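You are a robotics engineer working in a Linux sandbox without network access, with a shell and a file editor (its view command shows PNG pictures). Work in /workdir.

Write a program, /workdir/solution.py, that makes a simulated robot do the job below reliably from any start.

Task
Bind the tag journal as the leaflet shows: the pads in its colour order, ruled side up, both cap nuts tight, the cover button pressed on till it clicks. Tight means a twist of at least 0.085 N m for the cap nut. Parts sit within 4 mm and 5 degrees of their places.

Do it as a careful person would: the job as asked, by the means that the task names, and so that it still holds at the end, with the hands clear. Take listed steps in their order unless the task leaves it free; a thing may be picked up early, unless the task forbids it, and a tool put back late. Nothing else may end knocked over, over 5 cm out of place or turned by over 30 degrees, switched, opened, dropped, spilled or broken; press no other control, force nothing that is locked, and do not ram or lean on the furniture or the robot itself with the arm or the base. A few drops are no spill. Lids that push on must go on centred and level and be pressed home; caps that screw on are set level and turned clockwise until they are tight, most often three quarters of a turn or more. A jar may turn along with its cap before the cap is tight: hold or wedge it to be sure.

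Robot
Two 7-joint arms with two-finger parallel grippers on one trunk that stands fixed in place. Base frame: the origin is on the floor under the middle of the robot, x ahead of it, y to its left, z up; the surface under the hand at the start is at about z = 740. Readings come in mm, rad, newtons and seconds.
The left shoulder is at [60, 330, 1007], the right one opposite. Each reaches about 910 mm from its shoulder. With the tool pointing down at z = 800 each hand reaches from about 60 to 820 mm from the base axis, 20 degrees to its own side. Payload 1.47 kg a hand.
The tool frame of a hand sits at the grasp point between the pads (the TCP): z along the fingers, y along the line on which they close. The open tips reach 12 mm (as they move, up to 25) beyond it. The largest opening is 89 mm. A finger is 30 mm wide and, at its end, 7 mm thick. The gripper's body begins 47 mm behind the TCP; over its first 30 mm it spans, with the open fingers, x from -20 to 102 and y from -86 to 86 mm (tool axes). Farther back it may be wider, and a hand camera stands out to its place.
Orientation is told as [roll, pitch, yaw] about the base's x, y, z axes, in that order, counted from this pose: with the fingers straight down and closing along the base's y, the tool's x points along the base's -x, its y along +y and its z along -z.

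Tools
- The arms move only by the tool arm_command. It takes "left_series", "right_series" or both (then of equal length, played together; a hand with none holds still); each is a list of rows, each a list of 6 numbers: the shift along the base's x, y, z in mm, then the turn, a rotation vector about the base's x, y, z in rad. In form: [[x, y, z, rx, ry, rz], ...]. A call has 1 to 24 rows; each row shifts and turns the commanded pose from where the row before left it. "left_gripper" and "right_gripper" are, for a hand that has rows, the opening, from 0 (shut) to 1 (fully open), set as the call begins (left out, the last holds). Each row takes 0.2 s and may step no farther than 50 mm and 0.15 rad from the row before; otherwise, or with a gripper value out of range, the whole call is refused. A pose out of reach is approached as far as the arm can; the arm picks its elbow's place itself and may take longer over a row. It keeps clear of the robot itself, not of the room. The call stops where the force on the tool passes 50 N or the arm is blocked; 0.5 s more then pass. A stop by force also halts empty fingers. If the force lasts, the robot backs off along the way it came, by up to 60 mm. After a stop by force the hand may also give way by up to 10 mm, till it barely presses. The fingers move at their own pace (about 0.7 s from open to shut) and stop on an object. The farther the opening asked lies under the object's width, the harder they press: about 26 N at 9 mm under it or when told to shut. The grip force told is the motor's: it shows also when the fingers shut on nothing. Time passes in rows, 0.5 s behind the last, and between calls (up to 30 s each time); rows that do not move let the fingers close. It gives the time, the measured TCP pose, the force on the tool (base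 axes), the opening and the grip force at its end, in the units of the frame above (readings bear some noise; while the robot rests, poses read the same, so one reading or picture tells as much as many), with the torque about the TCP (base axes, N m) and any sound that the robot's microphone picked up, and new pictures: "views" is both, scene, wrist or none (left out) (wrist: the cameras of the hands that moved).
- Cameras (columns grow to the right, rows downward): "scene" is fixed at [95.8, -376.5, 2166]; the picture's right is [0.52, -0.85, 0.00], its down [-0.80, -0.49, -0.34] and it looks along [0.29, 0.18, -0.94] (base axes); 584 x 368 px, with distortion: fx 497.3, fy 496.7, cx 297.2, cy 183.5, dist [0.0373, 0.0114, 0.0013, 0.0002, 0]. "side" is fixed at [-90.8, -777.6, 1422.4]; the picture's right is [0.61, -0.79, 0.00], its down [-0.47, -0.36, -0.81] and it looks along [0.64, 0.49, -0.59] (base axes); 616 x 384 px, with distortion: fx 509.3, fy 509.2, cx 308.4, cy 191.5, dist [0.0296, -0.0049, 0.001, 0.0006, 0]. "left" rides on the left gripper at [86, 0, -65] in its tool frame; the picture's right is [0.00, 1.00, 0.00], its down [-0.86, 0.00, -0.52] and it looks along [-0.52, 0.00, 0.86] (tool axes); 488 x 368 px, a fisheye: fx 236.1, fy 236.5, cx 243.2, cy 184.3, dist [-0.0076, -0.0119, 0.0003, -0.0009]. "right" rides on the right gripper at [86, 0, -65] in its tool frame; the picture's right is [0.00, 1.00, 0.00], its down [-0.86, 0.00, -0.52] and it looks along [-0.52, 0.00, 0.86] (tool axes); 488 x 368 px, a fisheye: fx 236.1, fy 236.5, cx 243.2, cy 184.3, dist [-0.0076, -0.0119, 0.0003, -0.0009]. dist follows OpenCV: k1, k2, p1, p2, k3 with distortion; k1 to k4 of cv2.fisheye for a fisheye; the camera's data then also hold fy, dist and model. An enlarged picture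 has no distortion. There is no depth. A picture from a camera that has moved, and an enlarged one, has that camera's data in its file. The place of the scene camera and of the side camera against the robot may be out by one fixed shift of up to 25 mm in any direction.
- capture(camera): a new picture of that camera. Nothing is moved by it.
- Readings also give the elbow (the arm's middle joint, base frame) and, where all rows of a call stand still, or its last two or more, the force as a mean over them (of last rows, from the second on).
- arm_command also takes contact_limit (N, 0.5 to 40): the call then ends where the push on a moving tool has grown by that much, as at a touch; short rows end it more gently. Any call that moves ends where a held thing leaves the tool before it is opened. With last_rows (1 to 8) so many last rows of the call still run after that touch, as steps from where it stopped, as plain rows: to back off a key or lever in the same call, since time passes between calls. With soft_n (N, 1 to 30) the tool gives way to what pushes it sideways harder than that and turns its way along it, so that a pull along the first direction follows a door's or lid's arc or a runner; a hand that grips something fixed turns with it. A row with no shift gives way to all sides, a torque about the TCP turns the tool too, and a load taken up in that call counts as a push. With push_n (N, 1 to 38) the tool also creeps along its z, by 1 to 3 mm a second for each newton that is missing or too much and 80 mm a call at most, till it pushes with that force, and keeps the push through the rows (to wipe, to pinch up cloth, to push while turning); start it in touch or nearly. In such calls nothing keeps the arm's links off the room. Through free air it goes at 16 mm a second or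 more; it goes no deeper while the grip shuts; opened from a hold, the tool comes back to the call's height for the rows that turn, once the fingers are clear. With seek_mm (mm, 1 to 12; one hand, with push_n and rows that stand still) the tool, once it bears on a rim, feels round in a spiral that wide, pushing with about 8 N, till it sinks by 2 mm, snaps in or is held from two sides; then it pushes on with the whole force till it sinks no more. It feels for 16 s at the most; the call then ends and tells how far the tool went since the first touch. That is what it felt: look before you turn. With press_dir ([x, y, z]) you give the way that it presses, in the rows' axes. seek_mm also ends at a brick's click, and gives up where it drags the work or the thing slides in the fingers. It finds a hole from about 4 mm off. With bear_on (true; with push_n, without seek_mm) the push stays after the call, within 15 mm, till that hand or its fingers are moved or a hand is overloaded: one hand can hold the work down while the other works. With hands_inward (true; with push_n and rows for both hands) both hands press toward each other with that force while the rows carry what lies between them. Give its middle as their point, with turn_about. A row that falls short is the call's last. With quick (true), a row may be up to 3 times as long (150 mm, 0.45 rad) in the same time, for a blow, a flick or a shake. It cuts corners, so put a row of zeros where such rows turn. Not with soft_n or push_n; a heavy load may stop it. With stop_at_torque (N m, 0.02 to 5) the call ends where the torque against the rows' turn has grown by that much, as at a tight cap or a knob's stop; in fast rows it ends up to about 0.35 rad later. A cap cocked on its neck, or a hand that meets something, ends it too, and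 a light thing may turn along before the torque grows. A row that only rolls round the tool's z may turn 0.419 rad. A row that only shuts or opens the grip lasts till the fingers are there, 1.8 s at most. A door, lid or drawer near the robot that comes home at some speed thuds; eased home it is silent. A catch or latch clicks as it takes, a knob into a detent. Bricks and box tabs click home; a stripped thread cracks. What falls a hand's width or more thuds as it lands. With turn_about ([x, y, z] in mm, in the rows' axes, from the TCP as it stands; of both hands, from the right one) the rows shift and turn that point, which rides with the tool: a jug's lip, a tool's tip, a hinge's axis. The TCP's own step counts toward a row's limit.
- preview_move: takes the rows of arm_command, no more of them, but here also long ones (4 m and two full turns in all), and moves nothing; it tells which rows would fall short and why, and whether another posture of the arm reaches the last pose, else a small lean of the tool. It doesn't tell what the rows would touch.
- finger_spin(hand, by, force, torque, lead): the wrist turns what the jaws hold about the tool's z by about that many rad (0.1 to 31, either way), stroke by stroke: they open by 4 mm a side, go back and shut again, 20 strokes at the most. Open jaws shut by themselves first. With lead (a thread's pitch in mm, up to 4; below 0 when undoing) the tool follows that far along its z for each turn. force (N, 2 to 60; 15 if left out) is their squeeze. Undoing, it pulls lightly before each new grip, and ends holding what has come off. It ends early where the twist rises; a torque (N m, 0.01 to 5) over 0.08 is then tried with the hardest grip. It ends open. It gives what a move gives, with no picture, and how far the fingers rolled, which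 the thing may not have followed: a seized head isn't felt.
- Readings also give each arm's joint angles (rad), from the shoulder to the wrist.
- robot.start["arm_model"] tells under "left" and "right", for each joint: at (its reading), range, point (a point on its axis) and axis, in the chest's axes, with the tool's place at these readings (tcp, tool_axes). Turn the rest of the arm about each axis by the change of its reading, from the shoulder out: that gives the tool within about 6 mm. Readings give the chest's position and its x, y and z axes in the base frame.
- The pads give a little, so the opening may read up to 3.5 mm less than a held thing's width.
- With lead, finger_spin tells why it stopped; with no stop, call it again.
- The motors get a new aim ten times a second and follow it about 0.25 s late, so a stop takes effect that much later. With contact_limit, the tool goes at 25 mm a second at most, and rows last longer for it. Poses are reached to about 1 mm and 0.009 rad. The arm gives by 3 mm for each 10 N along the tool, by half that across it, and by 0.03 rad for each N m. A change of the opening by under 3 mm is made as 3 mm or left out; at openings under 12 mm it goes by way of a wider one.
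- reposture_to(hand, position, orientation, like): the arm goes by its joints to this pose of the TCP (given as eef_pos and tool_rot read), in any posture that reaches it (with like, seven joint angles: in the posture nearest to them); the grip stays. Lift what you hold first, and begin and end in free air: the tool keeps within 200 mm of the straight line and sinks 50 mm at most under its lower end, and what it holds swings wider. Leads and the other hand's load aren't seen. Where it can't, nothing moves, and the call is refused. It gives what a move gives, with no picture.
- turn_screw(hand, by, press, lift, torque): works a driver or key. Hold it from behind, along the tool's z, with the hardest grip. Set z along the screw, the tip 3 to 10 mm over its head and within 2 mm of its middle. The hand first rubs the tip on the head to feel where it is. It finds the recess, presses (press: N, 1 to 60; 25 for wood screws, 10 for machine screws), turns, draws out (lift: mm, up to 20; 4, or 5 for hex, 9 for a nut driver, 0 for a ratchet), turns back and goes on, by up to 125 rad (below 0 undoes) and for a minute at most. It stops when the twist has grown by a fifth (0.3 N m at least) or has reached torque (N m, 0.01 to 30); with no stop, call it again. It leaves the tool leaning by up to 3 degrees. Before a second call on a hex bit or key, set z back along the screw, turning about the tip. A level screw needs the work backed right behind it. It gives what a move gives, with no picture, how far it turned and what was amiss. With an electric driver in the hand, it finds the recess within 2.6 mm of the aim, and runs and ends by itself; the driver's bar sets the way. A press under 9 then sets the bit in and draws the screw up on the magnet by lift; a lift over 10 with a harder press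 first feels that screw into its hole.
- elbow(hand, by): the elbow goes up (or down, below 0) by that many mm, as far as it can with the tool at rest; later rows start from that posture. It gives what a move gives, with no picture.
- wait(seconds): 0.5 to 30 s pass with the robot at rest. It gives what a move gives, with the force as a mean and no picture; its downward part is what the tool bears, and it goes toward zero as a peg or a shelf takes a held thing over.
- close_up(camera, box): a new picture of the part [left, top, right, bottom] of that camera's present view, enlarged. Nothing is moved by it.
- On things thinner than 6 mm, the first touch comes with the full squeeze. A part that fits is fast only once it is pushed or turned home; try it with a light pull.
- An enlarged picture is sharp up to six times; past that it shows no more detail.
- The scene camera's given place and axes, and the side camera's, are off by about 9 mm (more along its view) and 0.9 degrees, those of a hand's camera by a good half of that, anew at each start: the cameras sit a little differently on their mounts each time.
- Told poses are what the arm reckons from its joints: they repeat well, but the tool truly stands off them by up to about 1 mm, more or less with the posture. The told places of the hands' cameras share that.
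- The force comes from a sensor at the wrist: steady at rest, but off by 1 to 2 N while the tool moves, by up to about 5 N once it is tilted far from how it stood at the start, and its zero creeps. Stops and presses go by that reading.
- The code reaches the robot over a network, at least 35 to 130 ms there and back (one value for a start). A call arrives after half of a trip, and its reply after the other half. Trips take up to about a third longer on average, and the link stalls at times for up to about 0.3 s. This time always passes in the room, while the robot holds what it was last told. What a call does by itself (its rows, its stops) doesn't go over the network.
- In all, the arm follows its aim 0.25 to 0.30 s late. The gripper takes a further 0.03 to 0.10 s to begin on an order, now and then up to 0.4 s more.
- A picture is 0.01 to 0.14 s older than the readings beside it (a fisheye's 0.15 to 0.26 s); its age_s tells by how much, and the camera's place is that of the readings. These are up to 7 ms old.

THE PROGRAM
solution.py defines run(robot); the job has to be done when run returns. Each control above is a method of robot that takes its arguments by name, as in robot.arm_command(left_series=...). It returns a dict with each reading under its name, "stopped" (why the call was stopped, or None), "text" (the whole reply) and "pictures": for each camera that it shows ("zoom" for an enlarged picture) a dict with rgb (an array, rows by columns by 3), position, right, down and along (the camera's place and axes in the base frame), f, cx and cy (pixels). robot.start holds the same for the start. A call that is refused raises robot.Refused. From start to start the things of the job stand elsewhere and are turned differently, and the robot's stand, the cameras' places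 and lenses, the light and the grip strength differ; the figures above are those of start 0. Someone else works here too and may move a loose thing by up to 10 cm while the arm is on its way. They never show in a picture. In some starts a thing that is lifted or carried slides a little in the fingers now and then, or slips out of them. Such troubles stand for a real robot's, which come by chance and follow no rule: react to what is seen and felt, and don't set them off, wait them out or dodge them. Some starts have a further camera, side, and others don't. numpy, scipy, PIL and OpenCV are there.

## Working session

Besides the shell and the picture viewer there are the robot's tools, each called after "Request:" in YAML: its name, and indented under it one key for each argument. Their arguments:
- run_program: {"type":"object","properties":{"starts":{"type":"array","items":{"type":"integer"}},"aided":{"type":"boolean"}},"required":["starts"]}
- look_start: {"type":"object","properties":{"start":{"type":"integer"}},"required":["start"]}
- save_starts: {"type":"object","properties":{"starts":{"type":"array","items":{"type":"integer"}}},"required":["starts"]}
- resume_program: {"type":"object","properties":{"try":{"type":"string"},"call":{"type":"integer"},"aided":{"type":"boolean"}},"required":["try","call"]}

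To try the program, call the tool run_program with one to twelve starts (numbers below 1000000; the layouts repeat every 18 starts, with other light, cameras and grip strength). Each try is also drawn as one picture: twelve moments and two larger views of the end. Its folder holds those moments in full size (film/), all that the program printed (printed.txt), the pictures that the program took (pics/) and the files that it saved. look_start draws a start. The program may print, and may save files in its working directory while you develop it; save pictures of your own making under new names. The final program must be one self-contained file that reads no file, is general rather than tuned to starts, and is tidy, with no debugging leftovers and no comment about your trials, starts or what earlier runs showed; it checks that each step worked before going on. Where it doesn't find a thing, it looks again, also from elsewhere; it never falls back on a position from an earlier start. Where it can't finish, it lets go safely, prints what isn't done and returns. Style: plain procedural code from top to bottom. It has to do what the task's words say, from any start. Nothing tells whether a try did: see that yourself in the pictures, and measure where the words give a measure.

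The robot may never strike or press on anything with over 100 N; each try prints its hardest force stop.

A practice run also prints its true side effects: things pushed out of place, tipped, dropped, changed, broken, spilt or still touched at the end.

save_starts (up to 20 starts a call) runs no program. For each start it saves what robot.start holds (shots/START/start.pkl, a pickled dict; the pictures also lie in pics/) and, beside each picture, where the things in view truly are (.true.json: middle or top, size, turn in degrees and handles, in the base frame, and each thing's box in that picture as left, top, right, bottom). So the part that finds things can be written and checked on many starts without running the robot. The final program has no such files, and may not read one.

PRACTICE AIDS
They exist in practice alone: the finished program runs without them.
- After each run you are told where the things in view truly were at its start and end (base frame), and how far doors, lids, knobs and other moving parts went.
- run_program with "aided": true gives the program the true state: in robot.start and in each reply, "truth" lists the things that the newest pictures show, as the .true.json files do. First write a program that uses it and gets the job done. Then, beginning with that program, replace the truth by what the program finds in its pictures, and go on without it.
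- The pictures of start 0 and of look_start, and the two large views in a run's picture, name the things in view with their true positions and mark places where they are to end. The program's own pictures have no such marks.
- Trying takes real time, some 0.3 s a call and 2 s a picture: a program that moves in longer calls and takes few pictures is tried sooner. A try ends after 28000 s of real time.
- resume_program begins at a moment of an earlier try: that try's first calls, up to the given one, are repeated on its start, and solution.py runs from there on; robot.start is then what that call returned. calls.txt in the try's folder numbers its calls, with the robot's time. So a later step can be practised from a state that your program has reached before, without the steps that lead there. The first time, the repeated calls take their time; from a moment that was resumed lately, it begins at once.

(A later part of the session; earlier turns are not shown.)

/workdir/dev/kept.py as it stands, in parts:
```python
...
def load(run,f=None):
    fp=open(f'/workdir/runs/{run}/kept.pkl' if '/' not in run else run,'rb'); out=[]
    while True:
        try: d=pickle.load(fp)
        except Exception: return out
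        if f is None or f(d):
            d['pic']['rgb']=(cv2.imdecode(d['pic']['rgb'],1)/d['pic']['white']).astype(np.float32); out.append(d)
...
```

```bash
cd /workdir && for r in 3 7 12 14; do grep " journal " runs/018_start$r/log.txt | awk '{printf "%s ", $0}' | sed -E 's/[0-9]+ journal //g; s/ +/ /g; s/ -?0\. -?0\. \]/]/g' | cut -c1-620; echo; done; grep -E "in hand|line up|lower|seated" runs/018_start14/log.txt | cut -c1-170 | head -40; grep -rn "preview" dev/*.py | head -5
```

```text
[ 626.84 -199.29 756. 0.01] 36.34 [ 626.99 -199.11 756. 0.] 35.77 [ 627.21 -198.85 762. -0.] 36.17 [ 627.46 -198.84 768. -0.] 36.12 [ 627.34 -198.79 774. -0.] 36.19 [ 627.52 -198.7 780. 0.] 36.36 [ 627.35 -198.73 786. -0.] 35.96 [ 627.29 -198.62 792. 0.01] 36.12 [ 627.23 -198.8 798. -0.] 36.04 [ 627.34 -198.6 798. -0.01] 35.76 [ 627.42 -198.48 798. 0.] 36.41 [ 627.44 -198.57 802. -0.] 35.57 

[ 627.96 -200.34 756. -0.] 36.16 [ 628.13 -200.35 756. -0.] 36.17 [ 628.36 -200.18 762. 0.] 35.92 [ 628.45 -199.67 768. 0.] 36.08 [ 628.51 -199.71 774. -0.] 36.39 [ 628.48 -199.8 780. 0.] 36.17 [ 628.57 -199.85 786. -0.] 35.81 [ 628.57 -200.1 792. -0.01] 36.13 [ 628.5 -200.25 798. -0.] 36.17 [ 628.59 -199.99 802. -0.01] 35.86 

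[ 628.2 -199.33 756. 0.] 36.05 [ 628.09 -199.48 756. 0.01] 36.12 [ 627.94 -199.59 762. 0.] 36.1 [ 628.29 -199.62 768. -0.] 36.21 [ 628.28 -200.02 774. 0.01] 36.06 [ 628.53 -200.14 780. 0.] 36.56 [ 628.61 -199.99 786. 0.] 35.67 [ 628.7 -199.82 792. 0.01] 36.12 [ 628.61 -199.81 798. -0.] 35.93 [ 628.79 -199.69 802. 0.01] 35.74 [ 628.68 -199.95 802. 0.01] 35.81 [ 628.78 -199.76 802. 0.01] 35.91 

[ 726.47 -198.98 756. 0.] 36.31 [ 726.32 -199.34 756. -0.01] 35.85 [ 726.94 -199.1 762. -0.] 36.18 [ 726.92 -199.16 768. -0.] 35.91 [ 726.77 -199.31 774. -0.01] 35.93 [ 727. -199.07 780. -0.01] 36.19 [ 726.92 -199.06 786. -0.01] 36.05 [ 726.88 -198.89 792. -0.01] 35.83 [ 726.95 -199.06 798. -0.01] 35.81 [ 726.97 -198.98 802. 0.] 36.06 

152 in hand pad [ -4.02   0.03 -17.48   0.     0.01   0.  ] [ 0.02  0.03 -0.44  0.    0.01  0.  ] 1.0
154 line up [-0.07 -0.08 -0.53] [-0. -0. -0.]
157 lower -1.91
163 seated pad [-0.33 -0.52 -1.97 -0.   -0.   -0.  ] 0.99
196 in hand pad [ -4.02   0.19 -16.17   0.     0.01  -0.01] [-0.24  0.19  0.57  0.    0.   -0.01] 0.94
197 line up [0.09 0.01 0.03] [-0.01 -0.   -0.  ]
201 lower -0.57
207 seated pad [-0.05 -0.46 -0.87 -0.    0.   -0.  ] 0.93
242 in hand pad [ -3.24  -0.12 -16.77   0.01   0.    -0.  ] [ 0.13 -0.12  0.21  0.01  0.   -0.  ] 0.99
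248 line up [ 0.3  -0.45 -0.13] [-0.01  0.   -0.  ]
251 lower -0.24
257 seated pad [-0.18 -0.28 -1.1  -0.01  0.01 -0.  ] 0.98
348 in hand pad [ -3.14   0.19 -17.71   0.     0.    -0.  ] [ 0.13  0.19  0.13  0.    0.   -0.  ] 0.78
353 line up [-0.05 -0.33  0.32] [-0.  0. -0.]
356 lower -1.18
362 seated pad [-0.61 -0.34 -1.2  -0.    0.01 -0.01] 1.0
381 in hand pad [ -2.97  -0.25 -17.81   0.01   0.01  -0.01] [ 0.41 -0.25 -0.4   0.01  0.01 -0.01] 0.92
382 line up [-0.03 -0.13  0.74] [ 0.  0. -0.]
384 lower -0.87
390 seated pad [-0.17  0.5  -1.38  0.    0.01 -0.01] 0.92
407 in hand pad [ -3.22  -0.08 -15.71   0.     0.01  -0.01] [ 0.38 -0.08  0.77  0.    0.01 -0.01] 0.99
408 line up [-0.27 -0.01  0.09] [-0. -0.  0.]
410 lower -0.21
416 seated pad [-0.63  0.05 -1.44 -0.    0.01 -0.  ] 0.99
434 in hand pad [ -3.24  -0.31 -18.96   0.01   0.01  -0.  ] [ 0.25 -0.31 -2.18  0.01  0.01 -0.  ] 0.92
439 line up [-0.52 -0.47  0.35] [0. 0. 0.]
442 lower -0.65
448 seated pad [ 0.09 -0.14 -1.67 -0.    0.   -0.  ] 0.97
465 in hand cover [ -3.61  -0.37 -17.22  -0.     0.     0.  ] [ 0.44 -0.37  0.76 -0.    0.    0.  ] 0.9
467 line up [0.24 0.09 0.59] [-0.  0.  0.]
469 lower -1.23
474 seated cover [-0.51  0.09 -1.97 -0.   -0.   -0.  ] 1.0
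dev/e2.py:27:    print(robot.preview_move(right_series=[[300,300,0,0,0,0]]))
```

```bash
cd /workdir && sed -n '/^379/,/^557/p' runs/018_start3/log.txt | cut -c1-330 | grep -v "  go" ; cat runs/018_start3/calls.txt | sed -n '250,300p' | cut -c1-150
```

```text
379 inspect cap nut [ 701.35 -304.09  748.  ] [array([ 701.35, -305.09,  748.  ,    0.  ,    0.  ,    0.  ]), array([ 642.35, -180.09,  748.  ,    0.  ,    0.  ,    0.  ])]
379 measure nut [ 701.04 -305.44  751.82    0.      0.      0.  ] 1.0
379 grasp cap nut 0.0 right [ 701.04 -305.44  768.09    0.     -0.      0.  ] True
385 pick nut right [ 701.04 -305.44  768.09    0.     -0.      0.  ] -0.29 14.1
388 pin post [ 627.35 -180.69  813.  ] 0.95 1.0
390 in hand nut [ -0.47  -0.28 -15.98   0.     0.01   0.  ] [-0.41 -0.28  0.1   0.    0.01  0.  ] 0.93
394 line up [ 0.17  0.27 -0.17] [ 0.   -0.01 -0.  ]
395 lower -0.67
434 spin [ 627.   -180.7   837.3    -2.58   -0.     -0.01] ['chest axes: [[1.0, 0.0, 0.0], [0.0, 1.0, 0.0], [0.0, 0.0, 1.0]]', 'fingers rolled: 12.008', 'strokes: 5']
482 spin [ 627.   -182.2   835.2    -2.01    0.     -0.01] ['chest axes: [[1.0, 0.0, 0.0], [0.0, 1.0, 0.0], [0.0, 0.0, 1.0]]', 'fingers rolled: 12.008', 'strokes: 5']
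531 spin [ 626.6  -181.2   833.1    -1.45    0.01   -0.01] ['chest axes: [[1.0, 0.0, 0.0], [0.0, 1.0, 0.0], [0.0, 0.0, 1.0]]', 'fingers rolled: 12.008', 'strokes: 5']
549 spin [ 627.2  -181.5   832.8    -2.53   -0.     -0.  ] ['fingers rolled: 1.536', 'strokes: 3', 'stopped: the twist at the wrist rose to the torque asked for']
556 seated nut [-0.32 -0.44  4.13  0.    0.    0.  ] 0.55
556 SETBACK cap nut the cap nut is not down and tight
250 349.8 s arm_command
251 351.4 s reposture_to
252 356.0 s arm_command
253 357.8 s arm_command
254 359.6 s arm_command
255 363.0 s arm_command
256 363.1 s close_up
257 364.7 s arm_command
258 364.7 s close_up
259 366.8 s arm_command
260 366.8 s close_up
261 367.9 s arm_command
262 369.8 s arm_command
263 370.8 s arm_command
264 372.2 s arm_command
265 373.4 s arm_command
266 375.4 s arm_command
267 375.4 s close_up
268 378.6 s arm_command
269 378.6 s capture
270 378.7 s close_up
271 381.2 s arm_command
272 383.1 s arm_command
273 384.7 s arm_command
274 387.7 s arm_command
275 387.7 s close_up
276 389.7 s arm_command
277 389.8 s close_up
278 390.8 s arm_command
279 391.8 s arm_command
280 392.8 s arm_command
281 393.8 s arm_command
282 395.2 s arm_command
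283 434.1 s finger_spin
284 435.1 s arm_command
285 482.5 s finger_spin
286 483.5 s arm_command
287 530.6 s finger_spin
288 531.6 s arm_command
289 549.1 s finger_spin
290 554.5 s arm_command
291 555.7 s arm_command
292 555.8 s close_up
293 557.2 s arm_command
294 559.2 s reposture_to
295 563.0 s arm_command
296 563.1 s capture
297 566.1 s arm_command
298 566.2 s capture
299 569.0 s arm_command
300 569.1 s capture
```

```bash
cd /workdir && cat dev/data.py | head -40; ls dev; grep -E "seated strip|measure strip" runs/018_*/log.txt | cut -c1-140; python3 - <<'E'
import pickle,glob
f=sorted(glob.glob('runs/013_start*/data.pkl'))[0]
d=pickle.load(open(f,'rb'))
print(type(d), list(d)[:20] if isinstance(d,dict) else len(d))
E
```

```text
import pickle,glob,re,numpy as np
FILES=sorted(glob.glob('/workdir/runs/01[123]_start*/data.pkl'),key=lambda f:int(re.search(r'start(\d+)',f).group(1)))
def sets(only=None):
    for f in FILES:
        n=int(re.search(r'start(\d+)',f).group(1))
        if only is None or n in only:
            T,D=pickle.load(open(f,'rb')); yield n,T,D
a1.py
a2.py
base.py
build.sh
data.py
e1.py
e10.py
e2.py
e3.py
e4.py
e5.py
e6.py
e7.py
e8.py
e9.py
kept.py
log.py
mont.py
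show.py
sol.py
t1.py
t10.py
t11.py
t12.py
t13.py
t14.py
t15.py
t16.py
t2.py
t3.py
t4.py
t5.py
t6.py
t7.py
t8.py
t9.py
util.py
vis.py
runs/018_start12/log.txt:328 measure strip [641.61  20.67 757.96   0.16   0.     0.01] 0.94
runs/018_start12/log.txt:372 seated strip [ 0.71  0.56 -1.54 -0.01  0.   -0.  ] 0.97
runs/018_start14/log.txt:483 measure strip [860.25 111.69 759.52  -0.     0.     0.01] 0.88
runs/018_start14/log.txt:510 measure strip [437.9   30.89 744.21   0.71   0.     0.  ] 1.0
runs/018_start3/log.txt:348 measure strip [664.57  30.13 760.11   0.18   0.     0.01] 0.95
runs/018_start3/log.txt:375 seated strip [ 0.56  0.17 -1.72  0.01  0.    0.  ] 1.0
runs/018_start7/log.txt:328 measure strip [636.56  38.87 758.41   0.5    0.    -0.  ] 0.94
runs/018_start7/log.txt:354 seated strip [ 0.65  0.38 -1.13 -0.    0.   -0.01] 0.94
<class 'tuple'> 2
```

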